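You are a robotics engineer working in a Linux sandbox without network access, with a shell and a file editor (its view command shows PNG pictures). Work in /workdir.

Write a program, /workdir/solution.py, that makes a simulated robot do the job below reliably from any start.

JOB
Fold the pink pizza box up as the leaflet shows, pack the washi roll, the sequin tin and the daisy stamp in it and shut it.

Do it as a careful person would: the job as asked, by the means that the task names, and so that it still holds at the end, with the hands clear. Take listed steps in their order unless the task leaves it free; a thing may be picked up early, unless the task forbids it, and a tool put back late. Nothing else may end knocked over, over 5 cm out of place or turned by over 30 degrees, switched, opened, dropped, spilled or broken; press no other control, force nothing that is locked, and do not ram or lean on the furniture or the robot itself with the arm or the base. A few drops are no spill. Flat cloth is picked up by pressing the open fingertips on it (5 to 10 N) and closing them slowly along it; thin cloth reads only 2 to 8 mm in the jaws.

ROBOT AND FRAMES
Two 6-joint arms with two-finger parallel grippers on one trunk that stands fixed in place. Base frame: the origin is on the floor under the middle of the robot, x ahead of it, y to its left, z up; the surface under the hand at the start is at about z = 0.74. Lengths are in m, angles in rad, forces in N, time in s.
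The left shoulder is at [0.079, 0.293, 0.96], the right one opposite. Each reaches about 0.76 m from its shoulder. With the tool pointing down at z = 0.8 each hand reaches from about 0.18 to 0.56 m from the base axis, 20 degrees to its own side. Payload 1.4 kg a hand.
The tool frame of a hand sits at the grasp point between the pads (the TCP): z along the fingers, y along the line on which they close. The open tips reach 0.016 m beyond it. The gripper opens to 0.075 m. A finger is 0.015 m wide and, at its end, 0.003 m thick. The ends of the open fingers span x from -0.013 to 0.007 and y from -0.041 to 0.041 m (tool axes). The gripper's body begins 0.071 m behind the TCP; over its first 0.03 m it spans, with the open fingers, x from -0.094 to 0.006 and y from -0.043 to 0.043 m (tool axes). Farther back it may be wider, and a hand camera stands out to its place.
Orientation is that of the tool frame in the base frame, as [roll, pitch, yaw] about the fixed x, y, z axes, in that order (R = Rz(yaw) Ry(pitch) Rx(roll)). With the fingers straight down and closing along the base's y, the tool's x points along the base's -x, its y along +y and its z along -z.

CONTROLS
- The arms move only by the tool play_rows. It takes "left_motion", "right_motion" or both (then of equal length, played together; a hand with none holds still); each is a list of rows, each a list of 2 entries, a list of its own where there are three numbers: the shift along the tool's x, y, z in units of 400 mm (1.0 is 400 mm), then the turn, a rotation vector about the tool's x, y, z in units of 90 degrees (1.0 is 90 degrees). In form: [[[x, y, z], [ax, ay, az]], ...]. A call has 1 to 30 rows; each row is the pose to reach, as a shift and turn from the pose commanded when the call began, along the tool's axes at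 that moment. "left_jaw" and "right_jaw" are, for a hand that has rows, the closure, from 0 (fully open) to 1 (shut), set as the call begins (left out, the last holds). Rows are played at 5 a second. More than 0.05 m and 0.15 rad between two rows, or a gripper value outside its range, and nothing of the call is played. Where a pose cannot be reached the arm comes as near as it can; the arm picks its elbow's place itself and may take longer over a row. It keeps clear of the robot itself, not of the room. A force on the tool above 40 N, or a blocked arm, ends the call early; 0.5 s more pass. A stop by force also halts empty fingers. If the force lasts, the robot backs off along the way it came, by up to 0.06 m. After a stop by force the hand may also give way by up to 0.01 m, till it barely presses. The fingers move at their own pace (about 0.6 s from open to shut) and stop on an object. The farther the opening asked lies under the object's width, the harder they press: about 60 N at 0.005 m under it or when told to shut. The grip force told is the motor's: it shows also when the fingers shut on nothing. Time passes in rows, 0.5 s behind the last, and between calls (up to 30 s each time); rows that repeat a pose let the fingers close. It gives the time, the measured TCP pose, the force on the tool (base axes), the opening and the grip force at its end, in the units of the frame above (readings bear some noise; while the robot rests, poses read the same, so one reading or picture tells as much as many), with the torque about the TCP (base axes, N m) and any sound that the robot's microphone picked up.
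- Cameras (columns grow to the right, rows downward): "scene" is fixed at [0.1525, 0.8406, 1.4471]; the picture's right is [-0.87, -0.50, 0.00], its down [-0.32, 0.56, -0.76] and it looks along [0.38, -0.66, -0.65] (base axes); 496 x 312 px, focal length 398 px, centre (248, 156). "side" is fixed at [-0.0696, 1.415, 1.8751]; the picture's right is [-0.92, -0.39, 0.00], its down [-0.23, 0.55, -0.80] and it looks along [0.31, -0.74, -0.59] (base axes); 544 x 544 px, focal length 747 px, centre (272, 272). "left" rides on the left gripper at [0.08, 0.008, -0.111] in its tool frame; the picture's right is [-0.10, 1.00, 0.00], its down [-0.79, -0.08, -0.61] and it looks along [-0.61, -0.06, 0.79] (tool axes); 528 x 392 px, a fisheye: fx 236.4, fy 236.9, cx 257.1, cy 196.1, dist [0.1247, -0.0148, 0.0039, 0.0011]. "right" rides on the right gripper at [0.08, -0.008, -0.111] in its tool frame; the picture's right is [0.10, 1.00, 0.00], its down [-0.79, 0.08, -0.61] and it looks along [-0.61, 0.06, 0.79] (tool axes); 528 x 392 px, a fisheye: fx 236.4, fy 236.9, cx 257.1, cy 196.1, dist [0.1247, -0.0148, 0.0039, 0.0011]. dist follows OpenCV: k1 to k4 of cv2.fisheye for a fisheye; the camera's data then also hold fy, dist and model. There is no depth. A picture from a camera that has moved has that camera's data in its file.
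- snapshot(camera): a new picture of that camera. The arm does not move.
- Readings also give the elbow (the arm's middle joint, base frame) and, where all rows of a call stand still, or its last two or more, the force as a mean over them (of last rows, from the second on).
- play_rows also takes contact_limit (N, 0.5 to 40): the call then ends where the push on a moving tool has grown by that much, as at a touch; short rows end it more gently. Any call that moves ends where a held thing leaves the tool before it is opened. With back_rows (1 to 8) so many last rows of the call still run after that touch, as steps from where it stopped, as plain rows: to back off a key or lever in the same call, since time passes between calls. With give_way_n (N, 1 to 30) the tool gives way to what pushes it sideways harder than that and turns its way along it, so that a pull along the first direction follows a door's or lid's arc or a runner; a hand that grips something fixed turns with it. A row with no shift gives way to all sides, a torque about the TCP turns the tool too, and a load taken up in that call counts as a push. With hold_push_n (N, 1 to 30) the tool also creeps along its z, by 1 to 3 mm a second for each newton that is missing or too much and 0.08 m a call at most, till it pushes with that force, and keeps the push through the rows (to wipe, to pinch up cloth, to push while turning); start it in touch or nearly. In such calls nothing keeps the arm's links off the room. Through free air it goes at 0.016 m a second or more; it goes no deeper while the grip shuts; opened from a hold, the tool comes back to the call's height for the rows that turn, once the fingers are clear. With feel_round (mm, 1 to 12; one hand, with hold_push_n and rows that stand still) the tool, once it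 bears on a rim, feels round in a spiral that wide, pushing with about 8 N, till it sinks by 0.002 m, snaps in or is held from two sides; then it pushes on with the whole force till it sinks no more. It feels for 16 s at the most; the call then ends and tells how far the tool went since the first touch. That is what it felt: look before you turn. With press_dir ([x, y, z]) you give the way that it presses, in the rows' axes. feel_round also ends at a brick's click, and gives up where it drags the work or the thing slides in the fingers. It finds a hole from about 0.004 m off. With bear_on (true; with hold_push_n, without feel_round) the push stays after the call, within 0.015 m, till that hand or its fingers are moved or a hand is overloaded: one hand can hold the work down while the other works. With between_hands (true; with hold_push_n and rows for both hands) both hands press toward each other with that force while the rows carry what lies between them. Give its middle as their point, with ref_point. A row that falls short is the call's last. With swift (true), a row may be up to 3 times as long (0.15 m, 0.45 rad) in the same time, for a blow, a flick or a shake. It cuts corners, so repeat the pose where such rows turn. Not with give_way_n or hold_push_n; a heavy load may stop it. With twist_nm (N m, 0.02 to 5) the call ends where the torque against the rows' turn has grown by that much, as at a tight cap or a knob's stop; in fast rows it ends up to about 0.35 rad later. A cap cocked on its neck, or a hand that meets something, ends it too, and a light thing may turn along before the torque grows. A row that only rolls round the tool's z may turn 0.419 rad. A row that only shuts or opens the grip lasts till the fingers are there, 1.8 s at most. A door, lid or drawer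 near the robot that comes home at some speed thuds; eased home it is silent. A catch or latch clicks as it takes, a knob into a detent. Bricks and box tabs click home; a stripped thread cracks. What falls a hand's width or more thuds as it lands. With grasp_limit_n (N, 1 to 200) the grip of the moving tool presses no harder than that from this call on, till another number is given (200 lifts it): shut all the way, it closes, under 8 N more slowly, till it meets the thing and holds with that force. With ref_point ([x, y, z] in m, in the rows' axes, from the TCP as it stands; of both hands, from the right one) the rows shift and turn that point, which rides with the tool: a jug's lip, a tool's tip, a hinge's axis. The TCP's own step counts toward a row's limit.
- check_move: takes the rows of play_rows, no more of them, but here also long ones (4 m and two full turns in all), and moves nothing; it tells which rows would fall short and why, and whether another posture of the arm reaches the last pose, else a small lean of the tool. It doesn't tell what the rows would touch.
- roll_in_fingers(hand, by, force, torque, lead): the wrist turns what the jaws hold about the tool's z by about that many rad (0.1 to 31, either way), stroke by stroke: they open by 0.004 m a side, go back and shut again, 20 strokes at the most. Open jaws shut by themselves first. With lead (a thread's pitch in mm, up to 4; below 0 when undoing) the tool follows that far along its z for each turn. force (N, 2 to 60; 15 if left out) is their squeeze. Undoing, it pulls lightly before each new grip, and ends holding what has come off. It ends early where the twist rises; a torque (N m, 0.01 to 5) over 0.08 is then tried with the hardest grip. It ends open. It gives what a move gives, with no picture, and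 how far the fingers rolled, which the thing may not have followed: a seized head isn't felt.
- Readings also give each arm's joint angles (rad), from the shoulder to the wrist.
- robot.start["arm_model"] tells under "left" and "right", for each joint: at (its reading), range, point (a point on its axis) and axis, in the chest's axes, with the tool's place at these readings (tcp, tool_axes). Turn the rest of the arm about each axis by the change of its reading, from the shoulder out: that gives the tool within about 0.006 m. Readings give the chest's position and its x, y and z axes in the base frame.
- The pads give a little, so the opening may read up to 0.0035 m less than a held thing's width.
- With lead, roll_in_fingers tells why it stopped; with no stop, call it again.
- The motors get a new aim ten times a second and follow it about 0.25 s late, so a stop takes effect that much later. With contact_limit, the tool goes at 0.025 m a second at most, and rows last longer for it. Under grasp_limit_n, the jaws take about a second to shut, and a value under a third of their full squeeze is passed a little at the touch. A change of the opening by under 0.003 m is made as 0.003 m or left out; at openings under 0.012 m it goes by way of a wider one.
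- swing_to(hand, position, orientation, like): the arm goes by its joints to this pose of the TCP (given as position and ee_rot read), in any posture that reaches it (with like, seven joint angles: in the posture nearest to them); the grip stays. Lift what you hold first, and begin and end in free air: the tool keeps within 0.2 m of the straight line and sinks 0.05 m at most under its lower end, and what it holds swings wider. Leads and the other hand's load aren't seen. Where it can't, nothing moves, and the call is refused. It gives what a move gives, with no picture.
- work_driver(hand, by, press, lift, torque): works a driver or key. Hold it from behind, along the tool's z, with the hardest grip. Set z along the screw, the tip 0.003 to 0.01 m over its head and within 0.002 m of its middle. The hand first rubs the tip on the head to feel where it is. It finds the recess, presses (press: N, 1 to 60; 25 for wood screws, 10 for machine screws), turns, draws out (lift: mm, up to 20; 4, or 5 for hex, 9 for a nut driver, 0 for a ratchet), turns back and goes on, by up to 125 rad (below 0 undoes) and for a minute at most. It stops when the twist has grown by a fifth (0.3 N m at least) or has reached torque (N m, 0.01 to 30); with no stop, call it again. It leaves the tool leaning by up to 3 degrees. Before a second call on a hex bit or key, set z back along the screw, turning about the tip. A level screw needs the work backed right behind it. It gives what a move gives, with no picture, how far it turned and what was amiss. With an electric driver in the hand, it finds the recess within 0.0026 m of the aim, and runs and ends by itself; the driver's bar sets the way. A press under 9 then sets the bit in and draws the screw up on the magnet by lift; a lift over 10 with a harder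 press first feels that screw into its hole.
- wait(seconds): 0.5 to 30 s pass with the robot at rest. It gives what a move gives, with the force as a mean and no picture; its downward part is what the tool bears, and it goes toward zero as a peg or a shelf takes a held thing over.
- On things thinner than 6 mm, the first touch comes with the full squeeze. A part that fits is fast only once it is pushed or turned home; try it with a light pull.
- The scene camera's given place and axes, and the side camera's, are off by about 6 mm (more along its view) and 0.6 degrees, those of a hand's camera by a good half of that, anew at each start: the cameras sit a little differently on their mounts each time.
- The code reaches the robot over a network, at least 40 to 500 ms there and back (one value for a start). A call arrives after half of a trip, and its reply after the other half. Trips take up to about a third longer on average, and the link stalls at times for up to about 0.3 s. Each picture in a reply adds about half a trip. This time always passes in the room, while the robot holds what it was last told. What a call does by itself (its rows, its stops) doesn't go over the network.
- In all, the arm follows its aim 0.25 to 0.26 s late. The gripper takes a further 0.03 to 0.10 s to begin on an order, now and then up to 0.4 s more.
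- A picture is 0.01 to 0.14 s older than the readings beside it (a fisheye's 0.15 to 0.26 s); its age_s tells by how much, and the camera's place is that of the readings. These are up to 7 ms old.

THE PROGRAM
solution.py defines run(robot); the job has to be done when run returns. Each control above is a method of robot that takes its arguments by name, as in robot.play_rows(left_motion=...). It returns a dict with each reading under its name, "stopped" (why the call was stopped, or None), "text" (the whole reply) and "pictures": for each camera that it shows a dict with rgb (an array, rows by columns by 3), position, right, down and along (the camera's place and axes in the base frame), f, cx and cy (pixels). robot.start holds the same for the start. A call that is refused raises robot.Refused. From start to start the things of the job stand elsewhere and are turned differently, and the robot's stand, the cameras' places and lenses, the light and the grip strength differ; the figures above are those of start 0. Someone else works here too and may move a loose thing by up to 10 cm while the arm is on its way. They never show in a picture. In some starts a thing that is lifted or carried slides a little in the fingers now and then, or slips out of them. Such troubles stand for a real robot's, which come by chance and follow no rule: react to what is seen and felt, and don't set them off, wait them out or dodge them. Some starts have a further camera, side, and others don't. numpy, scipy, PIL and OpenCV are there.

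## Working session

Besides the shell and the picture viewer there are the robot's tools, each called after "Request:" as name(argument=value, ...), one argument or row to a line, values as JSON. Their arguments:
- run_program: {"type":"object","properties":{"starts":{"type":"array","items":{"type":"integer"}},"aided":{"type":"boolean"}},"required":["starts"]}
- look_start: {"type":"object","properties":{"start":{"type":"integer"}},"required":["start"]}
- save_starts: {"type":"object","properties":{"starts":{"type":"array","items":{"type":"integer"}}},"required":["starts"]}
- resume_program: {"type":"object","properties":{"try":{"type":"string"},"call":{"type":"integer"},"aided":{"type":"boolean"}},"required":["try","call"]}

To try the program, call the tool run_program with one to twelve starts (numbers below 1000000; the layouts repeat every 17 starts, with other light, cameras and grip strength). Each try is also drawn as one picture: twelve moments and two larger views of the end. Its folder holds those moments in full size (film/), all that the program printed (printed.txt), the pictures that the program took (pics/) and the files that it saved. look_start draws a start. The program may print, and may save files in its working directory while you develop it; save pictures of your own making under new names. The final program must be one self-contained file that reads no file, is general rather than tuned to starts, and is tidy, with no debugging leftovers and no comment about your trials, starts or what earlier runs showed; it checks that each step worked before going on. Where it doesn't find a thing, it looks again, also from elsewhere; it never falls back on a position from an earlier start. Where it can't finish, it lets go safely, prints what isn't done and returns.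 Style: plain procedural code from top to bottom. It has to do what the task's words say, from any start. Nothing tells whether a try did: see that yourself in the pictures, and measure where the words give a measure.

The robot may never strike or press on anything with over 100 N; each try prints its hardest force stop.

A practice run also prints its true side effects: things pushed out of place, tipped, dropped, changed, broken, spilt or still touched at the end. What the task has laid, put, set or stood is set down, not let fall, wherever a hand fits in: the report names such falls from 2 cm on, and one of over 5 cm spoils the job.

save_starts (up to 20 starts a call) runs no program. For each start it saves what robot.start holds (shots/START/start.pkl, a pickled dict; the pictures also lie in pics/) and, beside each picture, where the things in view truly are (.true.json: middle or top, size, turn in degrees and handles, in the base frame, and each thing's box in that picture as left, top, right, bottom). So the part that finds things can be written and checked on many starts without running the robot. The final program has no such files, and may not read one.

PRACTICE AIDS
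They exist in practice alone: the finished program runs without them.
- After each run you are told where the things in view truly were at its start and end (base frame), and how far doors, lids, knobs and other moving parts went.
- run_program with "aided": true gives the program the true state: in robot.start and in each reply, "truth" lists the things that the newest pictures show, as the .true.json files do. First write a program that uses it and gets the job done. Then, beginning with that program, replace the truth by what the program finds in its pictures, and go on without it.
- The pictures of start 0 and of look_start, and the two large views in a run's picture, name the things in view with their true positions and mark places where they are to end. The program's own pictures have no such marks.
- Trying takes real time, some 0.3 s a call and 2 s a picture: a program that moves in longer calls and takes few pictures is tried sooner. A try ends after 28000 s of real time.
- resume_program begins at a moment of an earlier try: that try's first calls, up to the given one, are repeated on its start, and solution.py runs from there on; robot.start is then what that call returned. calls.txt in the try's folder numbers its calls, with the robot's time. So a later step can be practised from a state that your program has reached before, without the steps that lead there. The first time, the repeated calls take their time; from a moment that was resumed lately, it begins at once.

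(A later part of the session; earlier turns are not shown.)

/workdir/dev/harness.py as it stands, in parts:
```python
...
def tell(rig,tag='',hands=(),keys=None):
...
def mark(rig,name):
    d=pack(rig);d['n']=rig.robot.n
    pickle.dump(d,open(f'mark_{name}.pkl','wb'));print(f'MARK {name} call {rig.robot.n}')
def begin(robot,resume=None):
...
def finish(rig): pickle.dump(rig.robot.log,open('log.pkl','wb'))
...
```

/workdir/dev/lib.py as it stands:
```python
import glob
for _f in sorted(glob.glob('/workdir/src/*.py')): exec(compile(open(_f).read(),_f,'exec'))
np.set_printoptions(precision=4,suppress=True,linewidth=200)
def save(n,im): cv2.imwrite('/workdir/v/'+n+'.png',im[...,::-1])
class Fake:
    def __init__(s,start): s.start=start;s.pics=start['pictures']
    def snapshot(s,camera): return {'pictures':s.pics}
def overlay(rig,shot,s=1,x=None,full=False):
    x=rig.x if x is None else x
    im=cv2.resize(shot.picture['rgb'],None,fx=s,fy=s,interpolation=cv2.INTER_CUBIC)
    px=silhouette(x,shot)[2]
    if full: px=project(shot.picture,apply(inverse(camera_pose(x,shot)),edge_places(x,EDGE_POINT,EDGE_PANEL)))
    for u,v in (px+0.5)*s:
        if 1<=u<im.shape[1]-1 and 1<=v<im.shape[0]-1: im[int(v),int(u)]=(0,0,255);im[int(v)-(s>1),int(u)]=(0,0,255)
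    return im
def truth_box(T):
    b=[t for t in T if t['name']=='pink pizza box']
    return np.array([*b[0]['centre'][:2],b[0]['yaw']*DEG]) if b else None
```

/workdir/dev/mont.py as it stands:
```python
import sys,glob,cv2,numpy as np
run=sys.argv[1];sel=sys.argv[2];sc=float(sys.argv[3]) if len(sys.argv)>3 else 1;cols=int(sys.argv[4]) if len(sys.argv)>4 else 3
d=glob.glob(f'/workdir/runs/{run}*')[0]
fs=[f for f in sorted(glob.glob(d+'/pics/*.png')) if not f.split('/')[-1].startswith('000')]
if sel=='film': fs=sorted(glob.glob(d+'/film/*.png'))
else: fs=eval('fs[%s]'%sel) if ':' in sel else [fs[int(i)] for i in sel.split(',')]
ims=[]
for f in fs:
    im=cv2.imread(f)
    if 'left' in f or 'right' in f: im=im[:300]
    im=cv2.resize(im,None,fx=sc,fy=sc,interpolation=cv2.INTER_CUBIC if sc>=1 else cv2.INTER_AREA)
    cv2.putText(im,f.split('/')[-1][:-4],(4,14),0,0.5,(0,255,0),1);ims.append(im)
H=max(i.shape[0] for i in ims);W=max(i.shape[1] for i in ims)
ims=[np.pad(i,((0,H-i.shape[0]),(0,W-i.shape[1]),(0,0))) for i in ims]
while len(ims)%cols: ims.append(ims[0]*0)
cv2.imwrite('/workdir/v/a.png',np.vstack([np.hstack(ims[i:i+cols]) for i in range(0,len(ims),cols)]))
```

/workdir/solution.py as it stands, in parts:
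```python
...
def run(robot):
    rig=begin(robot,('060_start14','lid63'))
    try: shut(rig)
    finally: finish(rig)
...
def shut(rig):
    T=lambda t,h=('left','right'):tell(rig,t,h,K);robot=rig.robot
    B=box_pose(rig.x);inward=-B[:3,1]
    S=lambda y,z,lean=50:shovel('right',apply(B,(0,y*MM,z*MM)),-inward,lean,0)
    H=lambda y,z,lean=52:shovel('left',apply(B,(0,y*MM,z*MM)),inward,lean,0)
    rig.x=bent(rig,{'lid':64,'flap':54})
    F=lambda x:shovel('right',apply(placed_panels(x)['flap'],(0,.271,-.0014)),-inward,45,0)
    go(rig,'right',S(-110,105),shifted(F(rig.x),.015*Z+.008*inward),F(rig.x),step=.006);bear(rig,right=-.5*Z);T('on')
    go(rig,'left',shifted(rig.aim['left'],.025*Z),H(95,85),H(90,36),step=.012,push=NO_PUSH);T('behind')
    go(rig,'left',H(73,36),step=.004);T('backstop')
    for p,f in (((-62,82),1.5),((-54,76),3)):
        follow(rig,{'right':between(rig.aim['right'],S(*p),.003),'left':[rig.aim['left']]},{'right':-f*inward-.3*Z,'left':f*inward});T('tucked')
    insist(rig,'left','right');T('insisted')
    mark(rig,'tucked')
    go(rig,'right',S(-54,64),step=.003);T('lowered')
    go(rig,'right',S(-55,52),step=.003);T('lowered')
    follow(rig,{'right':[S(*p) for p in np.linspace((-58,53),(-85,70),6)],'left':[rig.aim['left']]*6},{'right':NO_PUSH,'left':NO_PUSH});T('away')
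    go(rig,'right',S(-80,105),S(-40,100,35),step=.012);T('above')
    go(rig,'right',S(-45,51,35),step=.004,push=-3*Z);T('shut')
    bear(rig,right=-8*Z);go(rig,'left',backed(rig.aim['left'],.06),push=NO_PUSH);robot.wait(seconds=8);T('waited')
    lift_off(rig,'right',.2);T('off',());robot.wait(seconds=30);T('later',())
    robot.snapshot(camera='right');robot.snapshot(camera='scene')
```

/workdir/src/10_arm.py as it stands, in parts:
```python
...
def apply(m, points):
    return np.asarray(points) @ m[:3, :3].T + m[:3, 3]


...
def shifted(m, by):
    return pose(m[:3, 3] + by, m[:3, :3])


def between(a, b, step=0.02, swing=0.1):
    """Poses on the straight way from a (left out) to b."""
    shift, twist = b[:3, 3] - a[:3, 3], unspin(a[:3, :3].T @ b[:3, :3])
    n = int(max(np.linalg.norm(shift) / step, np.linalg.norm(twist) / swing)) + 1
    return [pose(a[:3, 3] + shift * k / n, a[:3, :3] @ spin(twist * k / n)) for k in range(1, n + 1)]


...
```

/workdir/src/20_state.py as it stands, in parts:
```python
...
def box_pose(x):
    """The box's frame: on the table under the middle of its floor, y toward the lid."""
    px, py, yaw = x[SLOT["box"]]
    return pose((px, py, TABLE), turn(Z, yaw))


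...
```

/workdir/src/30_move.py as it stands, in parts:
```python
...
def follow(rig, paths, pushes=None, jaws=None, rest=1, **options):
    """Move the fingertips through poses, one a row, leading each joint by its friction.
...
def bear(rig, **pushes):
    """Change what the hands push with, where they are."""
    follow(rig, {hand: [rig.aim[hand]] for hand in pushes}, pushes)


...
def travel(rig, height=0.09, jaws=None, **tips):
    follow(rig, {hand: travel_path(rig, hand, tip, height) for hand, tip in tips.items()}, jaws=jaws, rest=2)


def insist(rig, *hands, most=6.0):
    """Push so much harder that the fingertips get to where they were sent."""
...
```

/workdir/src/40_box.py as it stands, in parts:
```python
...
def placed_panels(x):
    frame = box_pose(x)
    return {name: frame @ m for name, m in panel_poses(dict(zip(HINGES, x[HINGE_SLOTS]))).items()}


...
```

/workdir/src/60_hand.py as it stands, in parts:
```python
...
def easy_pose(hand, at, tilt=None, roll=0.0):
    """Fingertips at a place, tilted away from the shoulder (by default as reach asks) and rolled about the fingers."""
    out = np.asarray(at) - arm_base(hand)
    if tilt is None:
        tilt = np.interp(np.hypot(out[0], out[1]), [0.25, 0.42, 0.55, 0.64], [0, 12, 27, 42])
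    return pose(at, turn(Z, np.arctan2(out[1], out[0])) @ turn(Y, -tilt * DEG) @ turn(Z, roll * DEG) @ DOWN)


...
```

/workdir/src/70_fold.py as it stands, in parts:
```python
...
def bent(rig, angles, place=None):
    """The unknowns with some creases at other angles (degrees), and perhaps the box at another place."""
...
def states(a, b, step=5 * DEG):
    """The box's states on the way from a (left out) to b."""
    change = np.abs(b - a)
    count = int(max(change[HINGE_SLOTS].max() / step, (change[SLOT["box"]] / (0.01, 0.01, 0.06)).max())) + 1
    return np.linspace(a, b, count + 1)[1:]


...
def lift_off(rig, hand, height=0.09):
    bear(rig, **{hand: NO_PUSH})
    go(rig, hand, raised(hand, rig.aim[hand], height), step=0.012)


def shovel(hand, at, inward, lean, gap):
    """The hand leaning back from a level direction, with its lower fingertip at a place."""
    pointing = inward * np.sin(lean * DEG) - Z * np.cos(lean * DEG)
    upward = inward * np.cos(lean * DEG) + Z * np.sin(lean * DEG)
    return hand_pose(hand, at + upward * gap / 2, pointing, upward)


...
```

```bash
cd /workdir; cat > dev/remark.py <<'E'
import sys,glob,pickle
# make a mark from a run's log: state just after call n (rig is logged before the reply is stored)
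run,n,name=sys.argv[1],int(sys.argv[2]),sys.argv[3]
d=glob.glob(f'/workdir/runs/{run}*')[0]
L=pickle.load(open(d+'/log.pkl','rb'))
e=[e for e in L if e['n']==n][0];rig=e['rig'];rig['n']=n
nxt=[e for e in L if e['n']==n+1]
if nxt: rig['ordered']=nxt[0]['rig']['ordered']
pickle.dump(rig,open(d+f'/mark_{name}.pkl','wb'));print(d)
E
python3 dev/remark.py 064 367 backstop; python3 - <<'E'
s=open('solution.py').read()
s=s.replace("('060_start14','lid63')","('064_start14','backstop')")
a=s.index("    rig.x=bent(rig,{'lid':64")
s=s[:a]+'''    robot.snapshot(camera='right')
    for p,f in zip(np.linspace((-68,92),(-54,72),9)[1:],(.6,1.2,1.7,2.2,2.6,3,3.3,3.5)):
        follow(rig,{'right':[S(*p,45)],'left':[rig.aim['left']]},{'right':-f*inward-.5*Z,'left':f*inward});T('t')
        robot.snapshot(camera='right')
'''
open('solution.py','w').write(s)
E
```

```text
/workdir/runs/064_start14
```

Request:
resume_program(
  try="064_start14",
  call=367,
  aided=true,
)

```text
start 14: the program ran to its end; ended at 952 s after 17 calls; force stops 0; side effects: swap box lid is still touched; picture: runs/065_start14/film.png
truly, at the start (base frame, m): pink pizza box middle [0.46, 0.279, 0.741], turned -160.0 degrees; washi roll middle [0.593, -0.082, 0.752], turned 99.0 degrees; pink pizza box inside top [0.461, 0.277, 0.743], turned -160.0 degrees; sequin tin middle [0.518, -0.07, 0.752], turned 111.0 degrees; daisy stamp middle [0.45, -0.101, 0.753], turned 91.0 degrees; pink pizza box right back ear middle [0.398, 0.157, 0.741], turned to 0.0 degrees (shut 90.0, open 0.0); pink pizza box right side middle [0.366, 0.244, 0.741], turned to -0.0 degrees (shut 90.0, open 0.0); goods tray middle [0.52, -0.082, 0.746], turned 99.0 degrees; pink pizza box right lid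 wing middle [0.439, 0.075, 0.741], turned to 0.0 degrees (shut 90.0, open 0.0); pink pizza box right front ear middle [0.333, 0.333, 0.741], turned to -0.0 degrees (shut 90.0, open 0.0); pink pizza box back wall middle [0.492, 0.191, 0.741], turned to -0.0 degrees (shut 90.0, open 0.0); pink pizza box lid flap middle [0.551, 0.03, 0.741], turned to 0.0 degrees (shut 90.0, open 0.0); pink pizza box lid middle [0.522, 0.108, 0.741], turned to 0.0 degrees (shut 90.0, open 0.0); pink pizza box front wall middle [0.428, 0.366, 0.741], turned to -0.0 degrees (shut 90.0, open 0.0); pink pizza box wall top middle [0.419, 0.392, 0.741], turned to -0.0 degrees (shut 90.0, open 0.0); pink pizza box inner wall middle [0.41, 0.417, 0.741], turned to 0.0 degrees (shut 90.0, open 0.0)
truly, at the end (base frame, m): pink pizza box middle [0.425, 0.132, 0.742], turned 7.0 degrees; washi roll middle [0.593, -0.082, 0.752], turned 99.0 degrees; pink pizza box inside top [0.425, 0.134, 0.743], turned 7.0 degrees; sequin tin middle [0.518, -0.07, 0.752], turned 111.0 degrees; daisy stamp middle [0.45, -0.101, 0.753], turned 91.0 degrees; pink pizza box back wall middle [0.414, 0.215, 0.761], turned to 53.1 degrees (shut 90.0, open 0.0); pink pizza box lid middle [0.413, 0.226, 0.844], turned to 39.2 degrees (shut 90.0, open 0.0); pink pizza box wall top middle [0.433, 0.066, 0.79], turned to 85.4 degrees (shut 90.0, open 0.0); pink pizza box left back ear middle [0.367, 0.192, 0.766], turned to 87.8 degrees (shut 90.0, open 0.0); pink pizza box right back ear middle [0.466, 0.205, 0.766], turned to 86.5 degrees (shut 90.0, open 0.0); pink pizza box inner wall middle [0.433, 0.07, 0.766], turned to 93.7 degrees (shut 90.0, open 0.0); pink pizza box front wall middle [0.434, 0.063, 0.766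], turned to 89.4 degrees (shut 90.0, open 0.0); pink pizza box left front ear middle [0.386, 0.061, 0.766], turned to 89.6 degrees (shut 90.0, open 0.0); pink pizza box left side middle [0.349, 0.122, 0.766], turned to 89.0 degrees (shut 90.0, open 0.0); pink pizza box left lid wing middle [0.343, 0.2, 0.846], turned to 89.0 degrees (shut 90.0, open 0.0); pink pizza box right side middle [0.501, 0.142, 0.766], turned to 89.0 degrees (shut 90.0, open 0.0)
truly, parts that move: pink pizza box right back ear turns from 90 (shut) to 0 (open) degrees: 0 at the start, 0 to 90 on the way, 86.5 at the end; pink pizza box right side turns from 90 (shut) to 0 (open) degrees: -0 at the start, -0 to 89.1 on the way, 89 at the end; pink pizza box right lid wing turns from 90 (shut) to 0 (open) degrees: 0 at the start, 0 to 89.7 on the way, 89.7 at the end; pink pizza box right front ear turns from 90 (shut) to 0 (open) degrees: -0 at the start, -0 to -0 on the way, -0 at the end; pink pizza box back wall turns from 90 (shut) to 0 (open) degrees: -0 at the start, -0 to 90.5 on the way, 53.1 at the end; pink pizza box lid flap turns from 90 (shut) to 0 (open) degrees: 0 at the start, 0 to 87.3 on the way, 58.2 at the end; pink pizza box lid turns from 90 (shut) to 0 (open) degrees: 0 at the start, 0 to 72.3 on the way, 39.2 at the end; pink pizza box front wall turns from 90 (shut) to 0 (open) degrees: -0 at the start, -0 to 89.4 on the way, 89.4 at the end
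[369 941s] t bw=90 lid=68 flap=62 box 420,172,8 est+1+1-1 |l at -0,73,34.0 err -0.2,0.1,-2.0 F [ 2  2 -2] |r at 0,-68,89.5 err 0.3,-1.6,0.0 F [-4 -4  2]
[371 943s] t bw=90 lid=68 flap=67 box 420,172,8 est+1+1-1 |l at -0,73,34.0 err -0.2,0.1,-2.0 F [ 3  5 -2] |r at 0,-66,87.8 err 0.5,-1.9,0.8 F [-5 -4  2]
[373 944s] t bw=90 lid=69 flap=75 box 420,172,8 est+1+1-1 |l at -0,73,33.8 err -0.3,0.2,-2.2 F [ 3  4 -1] |r at 0,-66,82.7 err 0.1,-2.9,-1.8 F [-6 -6  2]
[375 946s] t bw=89 lid=70 flap=82 box 420,171,8 est+1+2-1 |l at -0,73,33.7 err -0.1,0.3,-2.3 F [ 4  6 -2] |r at 0,-63,82.2 err 0.1,-2.4,0.2 F [-6 -7  2]
[377 947s] t bw=86 lid=72 flap=87 box 421,170,8 est+0+3-1 |l at -0,73,33.6 err -0.1,0.3,-2.4 F [ 3  4 -2] |r at 1,-61,82.2 err 1.1,-1.4,2.7 F [-5 -6  3]
[379 948s] t bw=58 lid=41 flap=58 box 424,146,7 tilt 2 est-3+27-0 |l at -0,67,36.8 err -0.4,-6.1,0.8 F [ 3  2 -3] |r at -1,-51,78.3 err -1.4,6.9,1.3 F [-5 -3  1]
[381 950s] t bw=53 lid=39 box 425,132,7 est-4+41-0 |l at -1,62,39.7 err -0.6,-10.5,3.7 F [ 3  1 -2] |r at -4,-46,74.7 err -4.4,10.0,0.2 F [-6 -4  1]
[383 952s] t bw=53 lid=39 box 425,132,7 est-4+41-0 |l at -1,62,39.7 err -0.7,-10.5,3.7 F [ 4  2 -2] |r at -4,-43,73.3 err -4.2,11.0,1.3 F [-7 -4  2]
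```

```bash
cd /workdir; python3 dev/mont.py 065 0,3,5,6 1.3 2
```

```text
(no output)
```

View /workdir/v/a.png

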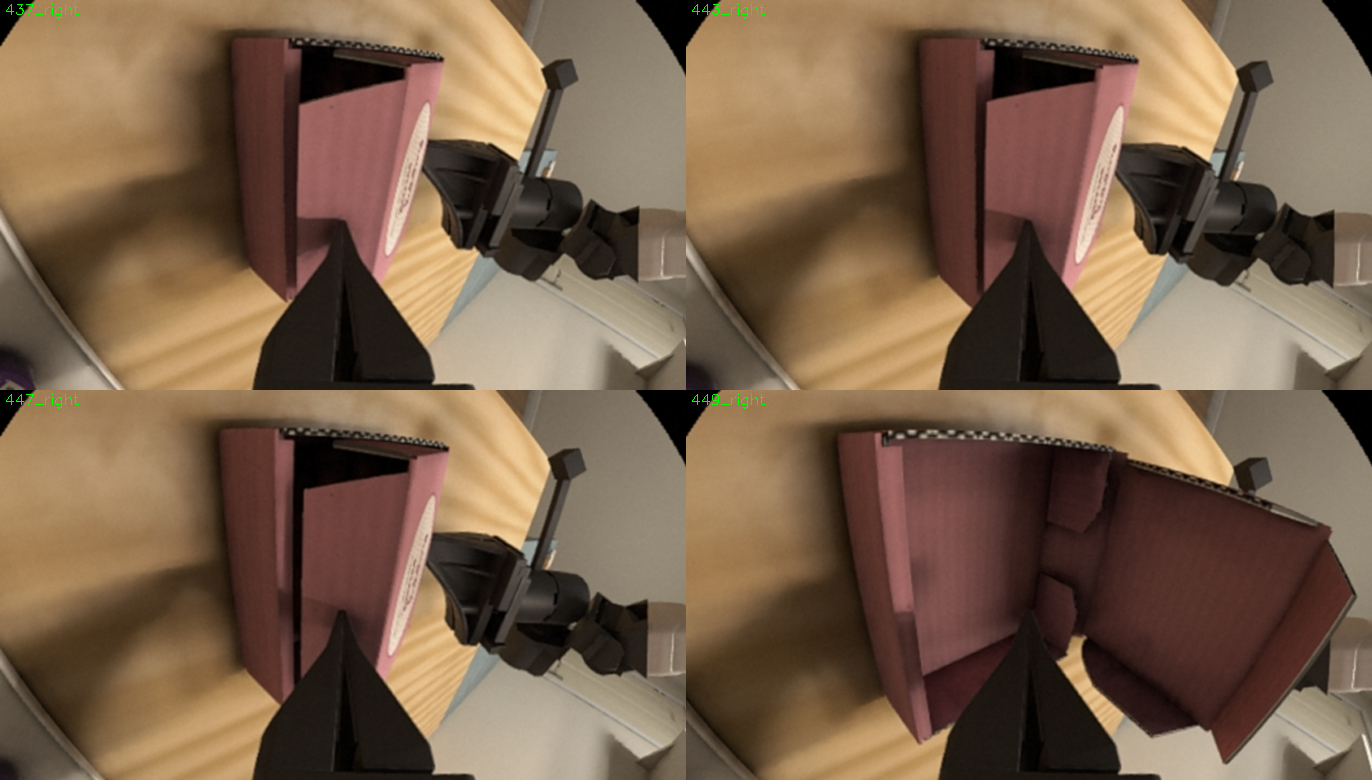

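```bash
cd /workdir; cat > solution.py <<'E'
import sys; sys.path.insert(0,'/workdir/dev')
from harness import *
def run(robot):
    rig=begin(robot,('060_start14','lid63'))
    try: shut(rig)
    finally: finish(rig)
K=['bw','lid','flap']
def shut(rig):
    T=lambda t,h=('left','right'):tell(rig,t,h,K);robot=rig.robot
    B=box_pose(rig.x);inward=-B[:3,1]
    S=lambda y,z,lean=50:shovel('right',apply(B,(0,y*MM,z*MM)),-inward,lean,0)
    H=lambda y,z,lean=40:shovel('left',apply(B,(0,y*MM,z*MM)),inward,lean,0)
    go(rig,'right',S(-110,105),S(-80,105,45),S(-75,91,45),step=.006);bear(rig,right=-.5*Z);T('on')
    go(rig,'left',shifted(rig.aim['left'],.025*Z),H(62,75),H(57,57),step=.008,push=NO_PUSH);bear(rig,left=-1.5*Z);T('backstop')
    for p,f in (((-67,80),1.5),((-56,74),3)):
        follow(rig,{'right':between(rig.aim['right'],S(*p),.003),'left':[rig.aim['left']]},{'right':-f*inward-.3*Z,'left':f*inward-(1+f)*Z});T('tucked')
    insist(rig,'right');T('insisted')
    mark(rig,'tucked')
    go(rig,'right',S(-55,63),step=.003);T('lowered')
    go(rig,'right',S(-55,52),step=.003);T('lowered')
    follow(rig,{'right':[S(*p) for p in np.linspace((-58,53),(-85,70),6)],'left':[rig.aim['left']]*6},{'right':NO_PUSH,'left':-5*Z});T('away')
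    go(rig,'right',S(-80,105),S(-40,100,35),step=.012);T('above')
    go(rig,'right',S(-45,51,35),step=.004,push=-3*Z);T('shut')
    bear(rig,right=-8*Z);robot.wait(seconds=8);T('waited');lift_off(rig,'left',.2)
    lift_off(rig,'right',.2);T('off',());robot.wait(seconds=30);T('later',())
    robot.snapshot(camera='right');robot.snapshot(camera='scene')
E
```

```text
(no output)
```

Request:
resume_program(
  try="060_start14",
  call=363,
  aided=true,
)

```text
start 14: the program ran to its end; ended at 1007 s after 21 calls; force stops 0; side effects: swap box flap is still touched; picture: runs/066_start14/film.png
truly, at the start (base frame, m): pink pizza box middle [0.46, 0.279, 0.741], turned -160.0 degrees; washi roll middle [0.593, -0.082, 0.752], turned 99.0 degrees; pink pizza box inside top [0.461, 0.277, 0.743], turned -160.0 degrees; sequin tin middle [0.518, -0.07, 0.752], turned 111.0 degrees; daisy stamp middle [0.45, -0.101, 0.753], turned 91.0 degrees; pink pizza box right back ear middle [0.398, 0.157, 0.741], turned to 0.0 degrees (shut 90.0, open 0.0); pink pizza box right side middle [0.366, 0.244, 0.741], turned to -0.0 degrees (shut 90.0, open 0.0); goods tray middle [0.52, -0.082, 0.746], turned 99.0 degrees; pink pizza box right lid wing middle [0.439, 0.075, 0.741], turned to 0.0 degrees (shut 90.0, open 0.0); pink pizza box right front ear middle [0.333, 0.333, 0.741], turned to -0.0 degrees (shut 90.0, open 0.0); pink pizza box back wall middle [0.492, 0.191, 0.741], turned to -0.0 degrees (shut 90.0, open 0.0); pink pizza box lid flap middle [0.551, 0.03, 0.741], turned to 0.0 degrees (shut 90.0, open 0.0); pink pizza box lid middle [0.522, 0.108, 0.741], turned to 0.0 degrees (shut 90.0, open 0.0); pink pizza box front wall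 middle [0.428, 0.366, 0.741], turned to -0.0 degrees (shut 90.0, open 0.0); pink pizza box wall top middle [0.419, 0.392, 0.741], turned to -0.0 degrees (shut 90.0, open 0.0); pink pizza box inner wall middle [0.41, 0.417, 0.741], turned to 0.0 degrees (shut 90.0, open 0.0)
truly, at the end (base frame, m): pink pizza box middle [0.417, 0.148, 0.741], turned 5.0 degrees; washi roll middle [0.593, -0.082, 0.752], turned 99.0 degrees; pink pizza box inside top [0.417, 0.15, 0.743], turned 5.0 degrees; sequin tin middle [0.518, -0.07, 0.752], turned 111.0 degrees; daisy stamp middle [0.45, -0.101, 0.753], turned 91.0 degrees; pink pizza box lid flap middle [0.42, 0.108, 0.876], turned to 22.6 degrees (shut 90.0, open 0.0); pink pizza box lid middle [0.415, 0.175, 0.83], turned to 60.4 degrees (shut 90.0, open 0.0); pink pizza box wall top middle [0.423, 0.082, 0.79], turned to 85.6 degrees (shut 90.0, open 0.0); pink pizza box left lid wing middle [0.344, 0.156, 0.817], turned to 88.9 degrees (shut 90.0, open 0.0); pink pizza box inner wall middle [0.422, 0.086, 0.766], turned to 93.5 degrees (shut 90.0, open 0.0); pink pizza box front wall middle [0.423, 0.079, 0.766], turned to 89.4 degrees (shut 90.0, open 0.0); pink pizza box left side middle [0.34, 0.141, 0.766], turned to 89.0 degrees (shut 90.0, open 0.0); pink pizza box right side middle [0.494, 0.155, 0.766], turned to 89.0 degrees (shut 90.0, open 0.0); pink pizza box left back ear middle [0.361, 0.21, 0.766], turned to 88.8 degrees (shut 90.0, open 0.0); pink pizza box back wall middle [0.411, 0.221, 0.765], turned to 80.2 degrees (shut 90.0, open 0.0); goods tray middle [0.52, -0.082, 0.746], turned 99.0 degrees
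truly, parts that move: pink pizza box right back ear turns from 90 (shut) to 0 (open) degrees: 0 at the start, 0 to 90 on the way, 88.8 at the end; pink pizza box right side turns from 90 (shut) to 0 (open) degrees: -0 at the start, -0 to 89.1 on the way, 89 at the end; pink pizza box right lid wing turns from 90 (shut) to 0 (open) degrees: 0 at the start, 0 to 89.7 on the way, 89.7 at the end; pink pizza box right front ear turns from 90 (shut) to 0 (open) degrees: -0 at the start, -0 to -0 on the way, -0 at the end; pink pizza box back wall turns from 90 (shut) to 0 (open) degrees: -0 at the start, -0 to 90.5 on the way, 80.2 at the end; pink pizza box lid flap turns from 90 (shut) to 0 (open) degrees: 0 at the start, -6 to 126.8 on the way, 22.6 at the end; pink pizza box lid turns from 90 (shut) to 0 (open) degrees: 0 at the start, 0 to 89.4 on the way, 60.4 at the end; pink pizza box front wall turns from 90 (shut) to 0 (open) degrees: -0 at the start, -0 to 89.5 on the way, 89.4 at the end
[365 933s] on bw=90 lid=68 flap=54 box 420,170,7 est+1+3-0 |l at 22,-14,88.0 err 1.9,-2.7,-3.7 F [-4  2  2] |r at -2,-76,87.5 err -1.9,-0.9,-3.5 F [ 1 -1  2]
[367 939s] backstop bw=90 lid=68 flap=55 box 420,170,7 est+1+3-0 |l at -2,56,58.7 err -1.9,-0.7,1.7 F [-1  1  5] |r at -2,-76,86.5 err -1.9,-1.1,-4.5 F [ 0 -1  2]
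[368 941s] tucked bw=90 lid=70 flap=70 box 420,170,7 est+1+3-0 |l at -1,56,58.2 err -1.5,-0.9,1.2 F [0 3 6] |r at -3,-70,77.1 err -3.5,-2.9,-2.9 F [ 0 -1  2]
[369 943s] tucked bw=90 lid=72 flap=85 box 420,170,7 est+1+3-0 |l at -1,56,57.8 err -1.5,-1.1,0.8 F [1 6 8] |r at 3,-64,78.4 err 3.2,-7.8,4.4 F [ -7 -11   6]
[370 944s] insisted bw=90 lid=72 flap=85 box 420,170,7 est+1+3-0 |l at -1,56,57.8 err -1.4,-0.8,0.8 F [ 0  7 10] |r at 5,-63,78.0 err 4.7,-7.4,4.0 F [ -5 -12   5]
MARK tucked call 370
[371 946s] lowered bw=90 lid=74 flap=127 box 420,170,7 est+1+3-0 |l at -2,56,57.4 err -1.5,-1.1,0.4 F [0 5 6] |r at -2,-50,57.2 err -2.2,5.3,-5.8 F [ 1 -3  1]
[372 948s] lowered bw=90 lid=73 flap=123 box 420,169,7 est+1+4-0 |l at -2,55,57.7 err -1.5,-1.8,0.7 F [0 4 7] |r at -4,-49,45.6 err -3.9,5.9,-6.4 F [ 0 -2  2]
[373 950s] away bw=90 lid=69 flap=69 box 420,167,7 est+1+6-0 |l at -1,53,58.8 err -1.5,-4.1,1.8 F [1 1 9] |r at -1,-86,66.2 err -0.7,-0.9,-3.8 F [ 4  3 -2]
[374 952s] above bw=90 lid=70 flap=68 box 420,167,7 est+1+6-0 |l at -2,53,58.7 err -1.6,-4.2,1.7 F [-1  1  8] |r at -3,-38,98.9 err -2.6,2.5,-1.1 F [-8 -5  0]
[375 956s] shut bw=90 lid=88 flap=11 box 420,167,7 est+1+6-0 |l at -1,53,54.9 err -1.4,-4.3,-2.1 F [1 2 7] |r at -4,-45,56.8 err -3.5,-0.5,5.8 F [ 0 -1  7]
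[377 966s] waited bw=90 lid=89 flap=-2 box 420,167,7 est+1+6-0 |l at -1,53,54.8 err -1.3,-4.3,-2.2 F [1 2 7] |r at -3,-46,55.4 err -3.4,-0.7,4.4 F [-2 -2 12]
[381 975s] off bw=80 lid=60 flap=22 box 417,148,5 est+4+25+2
[382 1006s] later bw=80 lid=60 flap=23 box 417,148,5 est+4+25+2
```

```bash
cd /workdir; cat > solution.py <<'E'
import sys; sys.path.insert(0,'/workdir/dev')
from harness import *
def run(robot):
    rig=begin(robot,('060_start14','flap'))
    try: shut(rig)
    finally: finish(rig)
K=['bw','lid','flap']
def shut(rig):
    T=lambda t,h=('left','right'):tell(rig,t,h,K);robot=rig.robot
    B=box_pose(rig.x);inward=-B[:3,1]
    S=lambda y,z,lean=50:shovel('right',apply(B,(0,y*MM,z*MM)),-inward,lean,0)
    travel(rig,.09,jaws={'right':1},right=S(-62,62))
    go(rig,'right',S(-62,51),step=.003);bear(rig,right=-6*Z);bear(rig,right=-12*Z-3*inward)
    L=lambda x,a,lean:shovel('left',apply(placed_panels(x)['lid'],(0,.117+a*MM,-.0014)),inward,lean,0)
    F=lambda x,lean=48:shovel('right',apply(placed_panels(x)['flap'],(0,.271,-.0014)),-inward,lean,0)
    rig.x=bent(rig,{'back wall':32,'flap':54})
    t=L(rig.x,109,53)
    travel(rig,.2,jaws={'left':1},left=shifted(t,-inward*.05));go(rig,'left',t,step=.008)
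    for ang,a,lean,f in (({'back wall':90},(109,70),(53,50),.8),({'lid':30},(70,55),(50,48),1.8),({'lid':57},(55,50),(48,42),2.2)):
        xs=states(rig.x,bent(rig,ang),4*DEG);n=len(xs)
        follow(rig,{'left':[L(*k) for k in zip(xs,np.linspace(*a,n),np.linspace(*lean,n))]},{'left':[f*placed_panels(x)['lid'][:3,2] for x in xs]});rig.x=xs[-1];T('swept',['left'])
    insist(rig,'left');T('insisted',['left'])
    bear(rig,right=-5*Z);bear(rig,right=NO_PUSH)
    go(rig,'right',S(-75,58),S(-110,80),S(-95,125),shifted(F(rig.x),.012*Z),step=.012);T('over')
    mark(rig,'over')
    go(rig,'right',F(rig.x),step=.004)
    for ang,f,down in (({'flap':80,'lid':59},1.5,2),({'flap':103,'lid':61},3,2.3),({'lid':70},3,3.5),({'lid':78,'flap':101},3,4)):
        xs=states(rig.x,bent(rig,ang),3*DEG);n=placed_panels(xs[-1])['flap'][:3,2]
        follow(rig,{'right':[F(x) for x in xs],'left':[L(x,50,42) for x in xs]},{'right':f*n,'left':inward*max(f*-n@inward,1.2)-down*Z});rig.x=xs[-1];T('tuck')
    follow(rig,{'right':[S(*p) for p in np.linspace((-58,53),(-90,70),6)],'left':[rig.aim['left']]*6},{'right':NO_PUSH,'left':.7*inward-4*Z});T('away')
    xs=states(rig.x,bent(rig,{'lid':90}),2*DEG)
    follow(rig,{'left':[L(x,50,42) for x in xs]},{'left':-10*Z});T('shut')
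    robot.wait(seconds=8);T('waited')
    travel(rig,.12,right=easy_pose('right',(.36,-.05,.9)))
    lift_off(rig,'left',.2);T('off',());robot.wait(seconds=30);T('later',())
    robot.snapshot(camera='right');robot.snapshot(camera='scene')
E
```

```text
(no output)
```

Request:
resume_program(
  try="060_start14",
  call=349,
  aided=true,
)

```text
start 14: the program ran to its end; ended at 991 s after 27 calls; force stops 0; side effects: none; picture: runs/067_start14/film.png
truly, at the start (base frame, m): pink pizza box middle [0.46, 0.279, 0.741], turned -160.0 degrees; washi roll middle [0.593, -0.082, 0.752], turned 99.0 degrees; pink pizza box inside top [0.461, 0.277, 0.743], turned -160.0 degrees; sequin tin middle [0.518, -0.07, 0.752], turned 111.0 degrees; daisy stamp middle [0.45, -0.101, 0.753], turned 91.0 degrees; pink pizza box right back ear middle [0.398, 0.157, 0.741], turned to 0.0 degrees (shut 90.0, open 0.0); pink pizza box right side middle [0.366, 0.244, 0.741], turned to -0.0 degrees (shut 90.0, open 0.0); goods tray middle [0.52, -0.082, 0.746], turned 99.0 degrees; pink pizza box right lid wing middle [0.439, 0.075, 0.741], turned to 0.0 degrees (shut 90.0, open 0.0); pink pizza box right front ear middle [0.333, 0.333, 0.741], turned to -0.0 degrees (shut 90.0, open 0.0); pink pizza box back wall middle [0.492, 0.191, 0.741], turned to -0.0 degrees (shut 90.0, open 0.0); pink pizza box lid flap middle [0.551, 0.03, 0.741], turned to 0.0 degrees (shut 90.0, open 0.0); pink pizza box lid middle [0.522, 0.108, 0.741], turned to 0.0 degrees (shut 90.0, open 0.0); pink pizza box front wall middle [0.428, 0.366, 0.741], turned to -0.0 degrees (shut 90.0, open 0.0); pink pizza box wall top middle [0.419, 0.392, 0.741], turned to -0.0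 degrees (shut 90.0, open 0.0); pink pizza box inner wall middle [0.41, 0.417, 0.741], turned to 0.0 degrees (shut 90.0, open 0.0)
truly, at the end (base frame, m): pink pizza box middle [0.426, 0.132, 0.741], turned 7.0 degrees; washi roll middle [0.593, -0.082, 0.752], turned 99.0 degrees; pink pizza box inside top [0.426, 0.134, 0.743], turned 7.0 degrees; sequin tin middle [0.518, -0.07, 0.752], turned 111.0 degrees; daisy stamp middle [0.45, -0.101, 0.753], turned 91.0 degrees; pink pizza box lid flap middle [0.42, 0.185, 0.919], turned to 20.9 degrees (shut 90.0, open 0.0); pink pizza box lid middle [0.416, 0.213, 0.841], turned to 53.1 degrees (shut 90.0, open 0.0); pink pizza box left lid wing middle [0.347, 0.187, 0.839], turned to 88.9 degrees (shut 90.0, open 0.0); pink pizza box right lid wing middle [0.49, 0.204, 0.839], turned to 89.7 degrees (shut 90.0, open 0.0); pink pizza box wall top middle [0.434, 0.067, 0.79], turned to 86.0 degrees (shut 90.0, open 0.0); pink pizza box back wall middle [0.416, 0.216, 0.761], turned to 52.1 degrees (shut 90.0, open 0.0); pink pizza box left back ear middle [0.369, 0.193, 0.766], turned to 87.8 degrees (shut 90.0, open 0.0); pink pizza box right back ear middle [0.468, 0.205, 0.766], turned to 86.4 degrees (shut 90.0, open 0.0); pink pizza box front wall middle [0.435, 0.063, 0.766], turned to 89.4 degrees (shut 90.0, open 0.0); pink pizza box inner wall middle [0.434, 0.071, 0.766], turned to 93.1 degrees (shut 90.0, open 0.0); pink pizza box left side middle [0.35, 0.123, 0.766], turned to 89.1 degrees (shut 90.0, open 0.0)
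truly, parts that move: pink pizza box right back ear turns from 90 (shut) to 0 (open) degrees: 0 at the start, 0 to 90.1 on the way, 86.4 at the end; pink pizza box right side turns from 90 (shut) to 0 (open) degrees: -0 at the start, -0 to 89.1 on the way, 89.1 at the end; pink pizza box right lid wing turns from 90 (shut) to 0 (open) degrees: 0 at the start, 0 to 89.8 on the way, 89.7 at the end; pink pizza box right front ear turns from 90 (shut) to 0 (open) degrees: -0 at the start, -0 to -0 on the way, -0 at the end; pink pizza box back wall turns from 90 (shut) to 0 (open) degrees: -0 at the start, -0 to 90.5 on the way, 52.1 at the end; pink pizza box lid flap turns from 90 (shut) to 0 (open) degrees: 0 at the start, 0 to 55.1 on the way, 20.9 at the end; pink pizza box lid turns from 90 (shut) to 0 (open) degrees: 0 at the start, 0 to 87.8 on the way, 53.1 at the end; pink pizza box front wall turns from 90 (shut) to 0 (open) degrees: -0 at the start, -0 to 90.5 on the way, 89.4 at the end
[356 915s] swept bw=90 lid=5 flap=54 box 420,173,8 est+1-0-1 |l at -0,69,118.7 err -0.4,-1.3,-0.3 F [ 5  3 -1]
[357 917s] swept bw=90 lid=34 flap=53 box 420,173,8 est+1-0-1 |l at 1,40,100.1 err 0.6,-2.9,2.8 F [1 2 6]
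[358 920s] swept bw=90 lid=60 flap=53 box 420,173,8 est+1-0-1 |l at 1,22,81.7 err 1.0,-5.8,4.3 F [2 1 3]
[359 921s] insisted bw=90 lid=62 flap=53 box 420,173,8 est+1-0-1 |l at 1,25,79.1 err 1.2,-3.1,1.7 F [2 0 4]
[362 927s] over bw=90 lid=62 flap=53 box 420,172,7 est+1+1-0 |l at 1,26,77.5 err 1.0,-2.1,0.1 F [1 0 3] |r at -3,-62,120.5 err -3.1,1.1,-3.1 F [-7 -2  0]
MARK over call 362
[364 932s] tuck bw=89 lid=72 flap=54 box 419,173,7 est+2-0-0 |l at -0,27,70.9 err -0.1,-0.6,-5.1 F [0 0 3] |r at -3,-62,89.4 err -3.5,-3.1,-8.0 F [-3 -5  2]
[365 934s] tuck bw=86 lid=80 flap=55 box 418,178,7 est+3-5-0 |l at -1,24,68.8 err -0.8,-1.9,-5.7 F [0 2 2] |r at -2,-49,84.0 err -1.9,2.3,-3.8 F [-5 -5  0]
[366 936s] tuck bw=90 lid=83 flap=51 box 418,178,7 est+3-5-0 |l at -1,19,61.6 err -0.8,-4.3,-5.9 F [1 1 4] |r at -3,-49,69.7 err -3.4,7.4,1.3 F [-1 -1  2]
[367 938s] tuck bw=90 lid=85 flap=36 box 418,178,7 est+3-5-0 |l at -1,18,59.0 err -0.7,-2.7,-1.9 F [-1  3  6] |r at -2,-47,63.0 err -2.2,11.5,12.2 F [1 0 3]
[368 940s] away bw=90 lid=86 flap=34 box 418,177,7 est+3-4-0 |l at -1,17,58.8 err -0.8,-3.5,-2.0 F [0 1 7] |r at -1,-91,68.5 err -0.7,-1.1,-1.5 F [ 6  3 -1]
[369 942s] shut bw=90 lid=88 flap=7 box 418,177,7 est+3-4-0 |l at -1,16,57.2 err -0.8,-3.5,6.7 F [-1  3 17] |r at -2,-92,68.0 err -1.9,-1.7,-2.0 F [ 5  2 -2]
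[370 951s] waited bw=90 lid=88 flap=6 box 418,177,7 est+3-4-0 |l at -1,16,57.2 err -0.8,-3.5,6.7 F [-1  3 17] |r at -2,-92,68.0 err -1.9,-1.7,-2.0 F [ 5  2 -2]
[373 960s] off bw=52 lid=53 flap=21 box 426,132,7 est-5+41-0
[374 990s] later bw=52 lid=53 flap=21 box 426,132,7 est-5+41-0
```

```bash
cd /workdir; cat > solution.py <<'E'
import sys; sys.path.insert(0,'/workdir/dev')
from harness import *
def run(robot):
    rig=begin(robot,('067_start14','over'))
    try: shut(rig)
    finally: finish(rig)
K=['bw','lid','flap']
def shut(rig):
    T=lambda t,h=('left','right'):tell(rig,t,h,K);robot=rig.robot
    B=box_pose(rig.x);inward=-B[:3,1]
    S=lambda y,z,lean=48:shovel('right',apply(B,(0,y*MM,z*MM)),-inward,lean,0)
    H=lambda y,z,lean=40:shovel('left',apply(B,(0,y*MM,z*MM)),inward,lean,0)
    go(rig,'right',S(-68,101),step=.004,push=-.5*Z);T('on')
    go(rig,'left',shifted(rig.aim['left'],.015*Z-.005*inward),H(63,72),H(58,58),step=.008,push=NO_PUSH);bear(rig,left=-1.5*Z);T('backstop')
    for p,f,down in (((-61,91),1.5,2.5),((-50,86),3,4),((-52,72),3,7),((-54,54),3,10)):
        follow(rig,{'right':between(rig.aim['right'],S(*p),.003),'left':[rig.aim['left']]},{'right':-f*inward-.3*Z,'left':f*inward-down*Z});T('tucked')
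    follow(rig,{'right':[S(*p) for p in np.linspace((-58,55),(-85,70),6)],'left':[rig.aim['left']]*6},{'right':NO_PUSH,'left':-10*Z});T('away')
    go(rig,'right',S(-80,105),S(-40,100,35),step=.012);T('above')
    go(rig,'right',S(-45,51,35),step=.004,push=-3*Z);T('shut')
    bear(rig,right=-8*Z);robot.wait(seconds=8);T('waited');lift_off(rig,'left',.25)
    lift_off(rig,'right',.25);T('off',());robot.wait(seconds=30);T('later',())
    robot.snapshot(camera='right');robot.snapshot(camera='scene')
E
```

```text
(no output)
```

Request:
resume_program(
  try="067_start14",
  call=362,
  aided=true,
)

```text
start 14: the program ran to its end; ended at 1001 s after 19 calls; force stops 0; side effects: swap box flap is still touched; picture: runs/068_start14/film.png
truly, at the start (base frame, m): pink pizza box middle [0.46, 0.279, 0.741], turned -160.0 degrees; washi roll middle [0.593, -0.082, 0.752], turned 99.0 degrees; pink pizza box inside top [0.461, 0.277, 0.743], turned -160.0 degrees; sequin tin middle [0.518, -0.07, 0.752], turned 111.0 degrees; daisy stamp middle [0.45, -0.101, 0.753], turned 91.0 degrees; pink pizza box right back ear middle [0.398, 0.157, 0.741], turned to 0.0 degrees (shut 90.0, open 0.0); pink pizza box right side middle [0.366, 0.244, 0.741], turned to -0.0 degrees (shut 90.0, open 0.0); goods tray middle [0.52, -0.082, 0.746], turned 99.0 degrees; pink pizza box right lid wing middle [0.439, 0.075, 0.741], turned to 0.0 degrees (shut 90.0, open 0.0); pink pizza box right front ear middle [0.333, 0.333, 0.741], turned to -0.0 degrees (shut 90.0, open 0.0); pink pizza box back wall middle [0.492, 0.191, 0.741], turned to -0.0 degrees (shut 90.0, open 0.0); pink pizza box lid flap middle [0.551, 0.03, 0.741], turned to 0.0 degrees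 (shut 90.0, open 0.0); pink pizza box lid middle [0.522, 0.108, 0.741], turned to 0.0 degrees (shut 90.0, open 0.0); pink pizza box front wall middle [0.428, 0.366, 0.741], turned to -0.0 degrees (shut 90.0, open 0.0); pink pizza box wall top middle [0.419, 0.392, 0.741], turned to -0.0 degrees (shut 90.0, open 0.0); pink pizza box inner wall middle [0.41, 0.417, 0.741], turned to 0.0 degrees (shut 90.0, open 0.0)
truly, at the end (base frame, m): pink pizza box middle [0.414, 0.142, 0.741], turned 5.0 degrees; washi roll middle [0.593, -0.082, 0.752], turned 99.0 degrees; pink pizza box inside top [0.414, 0.144, 0.743], turned 5.0 degrees; sequin tin middle [0.518, -0.07, 0.752], turned 111.0 degrees; daisy stamp middle [0.45, -0.101, 0.753], turned 91.0 degrees; pink pizza box lid flap middle [0.418, 0.1, 0.877], turned to 9.1 degrees (shut 90.0, open 0.0); pink pizza box lid middle [0.412, 0.168, 0.828], turned to 61.1 degrees (shut 90.0, open 0.0); pink pizza box left lid wing middle [0.341, 0.148, 0.816], turned to 88.9 degrees (shut 90.0, open 0.0); pink pizza box wall top middle [0.42, 0.076, 0.79], turned to 86.0 degrees (shut 90.0, open 0.0); pink pizza box inner wall middle [0.42, 0.08, 0.766], turned to 93.1 degrees (shut 90.0, open 0.0); pink pizza box front wall middle [0.42, 0.073, 0.766], turned to 89.4 degrees (shut 90.0, open 0.0); pink pizza box right lid wing middle [0.485, 0.161, 0.816], turned to 89.7 degrees (shut 90.0, open 0.0); pink pizza box left side middle [0.338, 0.135, 0.766], turned to 89.0 degrees (shut 90.0, open 0.0); pink pizza box right side middle [0.491, 0.149, 0.766], turned to 89.0 degrees (shut 90.0, open 0.0); pink pizza box left back ear middle [0.359, 0.204, 0.766], turned to 88.9 degrees (shut 90.0, open 0.0); pink pizza box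 back wall middle [0.408, 0.214, 0.765], turned to 81.2 degrees (shut 90.0, open 0.0)
truly, parts that move: pink pizza box right back ear turns from 90 (shut) to 0 (open) degrees: 0 at the start, 0 to 90.1 on the way, 89.5 at the end; pink pizza box right side turns from 90 (shut) to 0 (open) degrees: -0 at the start, -0 to 89.1 on the way, 89 at the end; pink pizza box right lid wing turns from 90 (shut) to 0 (open) degrees: 0 at the start, 0 to 89.8 on the way, 89.7 at the end; pink pizza box right front ear turns from 90 (shut) to 0 (open) degrees: -0 at the start, -0 to -0 on the way, -0 at the end; pink pizza box back wall turns from 90 (shut) to 0 (open) degrees: -0 at the start, -0 to 90.5 on the way, 81.2 at the end; pink pizza box lid flap turns from 90 (shut) to 0 (open) degrees: 0 at the start, -13.6 to 71.7 on the way, 9.1 at the end; pink pizza box lid turns from 90 (shut) to 0 (open) degrees: 0 at the start, 0 to 90.4 on the way, 61.1 at the end; pink pizza box front wall turns from 90 (shut) to 0 (open) degrees: -0 at the start, -0 to 90.5 on the way, 89.4 at the end
[363 929s] on bw=90 lid=63 flap=54 box 420,172,7 est+1+1-0 |l at 1,28,75.9 err 1.2,-0.2,-1.5 F [ 1 -1  2] |r at -1,-70,99.6 err -0.8,-1.8,-1.4 F [1 0 3]
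[365 933s] backstop bw=90 lid=64 flap=56 box 420,172,7 est+1+1-0 |l at -1,58,59.7 err -1.1,0.4,1.7 F [0 1 6] |r at -1,-70,97.1 err -0.7,-2.2,-3.9 F [-2  0  2]
[366 935s] tucked bw=90 lid=67 flap=70 box 420,172,7 est+1+1-0 |l at -1,58,58.9 err -1.3,0.1,0.9 F [-2  3  6] |r at -2,-65,88.7 err -1.9,-3.6,-2.3 F [-7 -6  1]
[367 937s] tucked bw=89 lid=76 flap=72 box 420,172,7 est+1+1-0 |l at -1,59,57.4 err -1.3,0.8,-0.6 F [-1  5  8] |r at 0,-60,81.5 err 0.0,-9.6,-4.5 F [ -7 -10   2]
[368 939s] tucked bw=87 lid=84 flap=55 box 420,172,7 est+1+1-0 |l at -1,60,56.4 err -1.3,1.6,-1.6 F [-2  3 10] |r at -1,-60,68.3 err -1.4,-8.2,-3.7 F [-1 -5  4]
[369 941s] tucked bw=87 lid=89 flap=32 box 420,172,7 est+1+1-0 |l at -1,59,55.7 err -1.3,1.2,-2.3 F [-1  3 11] |r at -0,-57,62.7 err -0.3,-3.4,8.7 F [-2 -2  3]
[370 944s] away bw=90 lid=86 flap=35 box 420,171,7 est+1+2-0 |l at -1,56,56.2 err -1.4,-2.3,-1.8 F [ 0  2 13] |r at 0,-86,67.6 err 0.3,-0.8,-2.4 F [ 7  2 -2]
[371 946s] above bw=90 lid=86 flap=35 box 420,171,7 est+1+2-0 |l at -1,56,56.2 err -1.4,-2.3,-1.8 F [-1  1 14] |r at -1,-37,98.9 err -1.3,2.7,-1.1 F [-8 -5 -1]
[372 950s] shut bw=90 lid=89 flap=6 box 420,171,7 est+1+2-0 |l at -1,56,55.7 err -1.2,-1.7,-2.3 F [ 0  2 13] |r at -3,-47,56.2 err -3.4,-1.6,5.2 F [ 2 -1  8]
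[374 960s] waited bw=89 lid=89 flap=-8 box 420,171,7 est+1+2-0 |l at -1,56,55.7 err -1.1,-1.7,-2.3 F [-1  1 12] |r at -3,-47,55.3 err -3.1,-2.3,4.3 F [-3 -2 11]
[378 970s] off bw=81 lid=61 flap=9 box 414,142,5 est+7+31+2
[379 1001s] later bw=81 lid=61 flap=9 box 414,142,5 est+7+31+2
```

```bash
cd /workdir; python3 - <<'E'
s=open('solution.py').read()
a=s.index("    go(rig,'right',S(-68,101)");b=s.index("    follow(rig,{'right':[S(*p) for p in np.linspace((-58,55)")
s=s[:a]+'''    go(rig,'right',S(-71,100),step=.004,push=-.5*Z);T('on')
    go(rig,'left',shifted(rig.aim['left'],.015*Z-.005*inward),H(65,72),H(61,58),step=.008,push=NO_PUSH);bear(rig,left=-1*Z);T('backstop')
    for p,f,g,down in (((-68,91),.9,1,1.2),((-63,84),1.9,1.1,1.7),((-57,78),2.8,.9,2.6),((-52,74),3.2,.6,3.2),((-53,64),3.2,.6,7),((-54,53),3,.6,10)):
        follow(rig,{'right':between(rig.aim['right'],S(*p),.003),'left':[rig.aim['left']]},{'right':-f*inward-g*Z,'left':f*inward-down*Z});T('tucked',['right'])
'''+s[b:]
open('solution.py','w').write(s)
E
```

```text
(no output)
```

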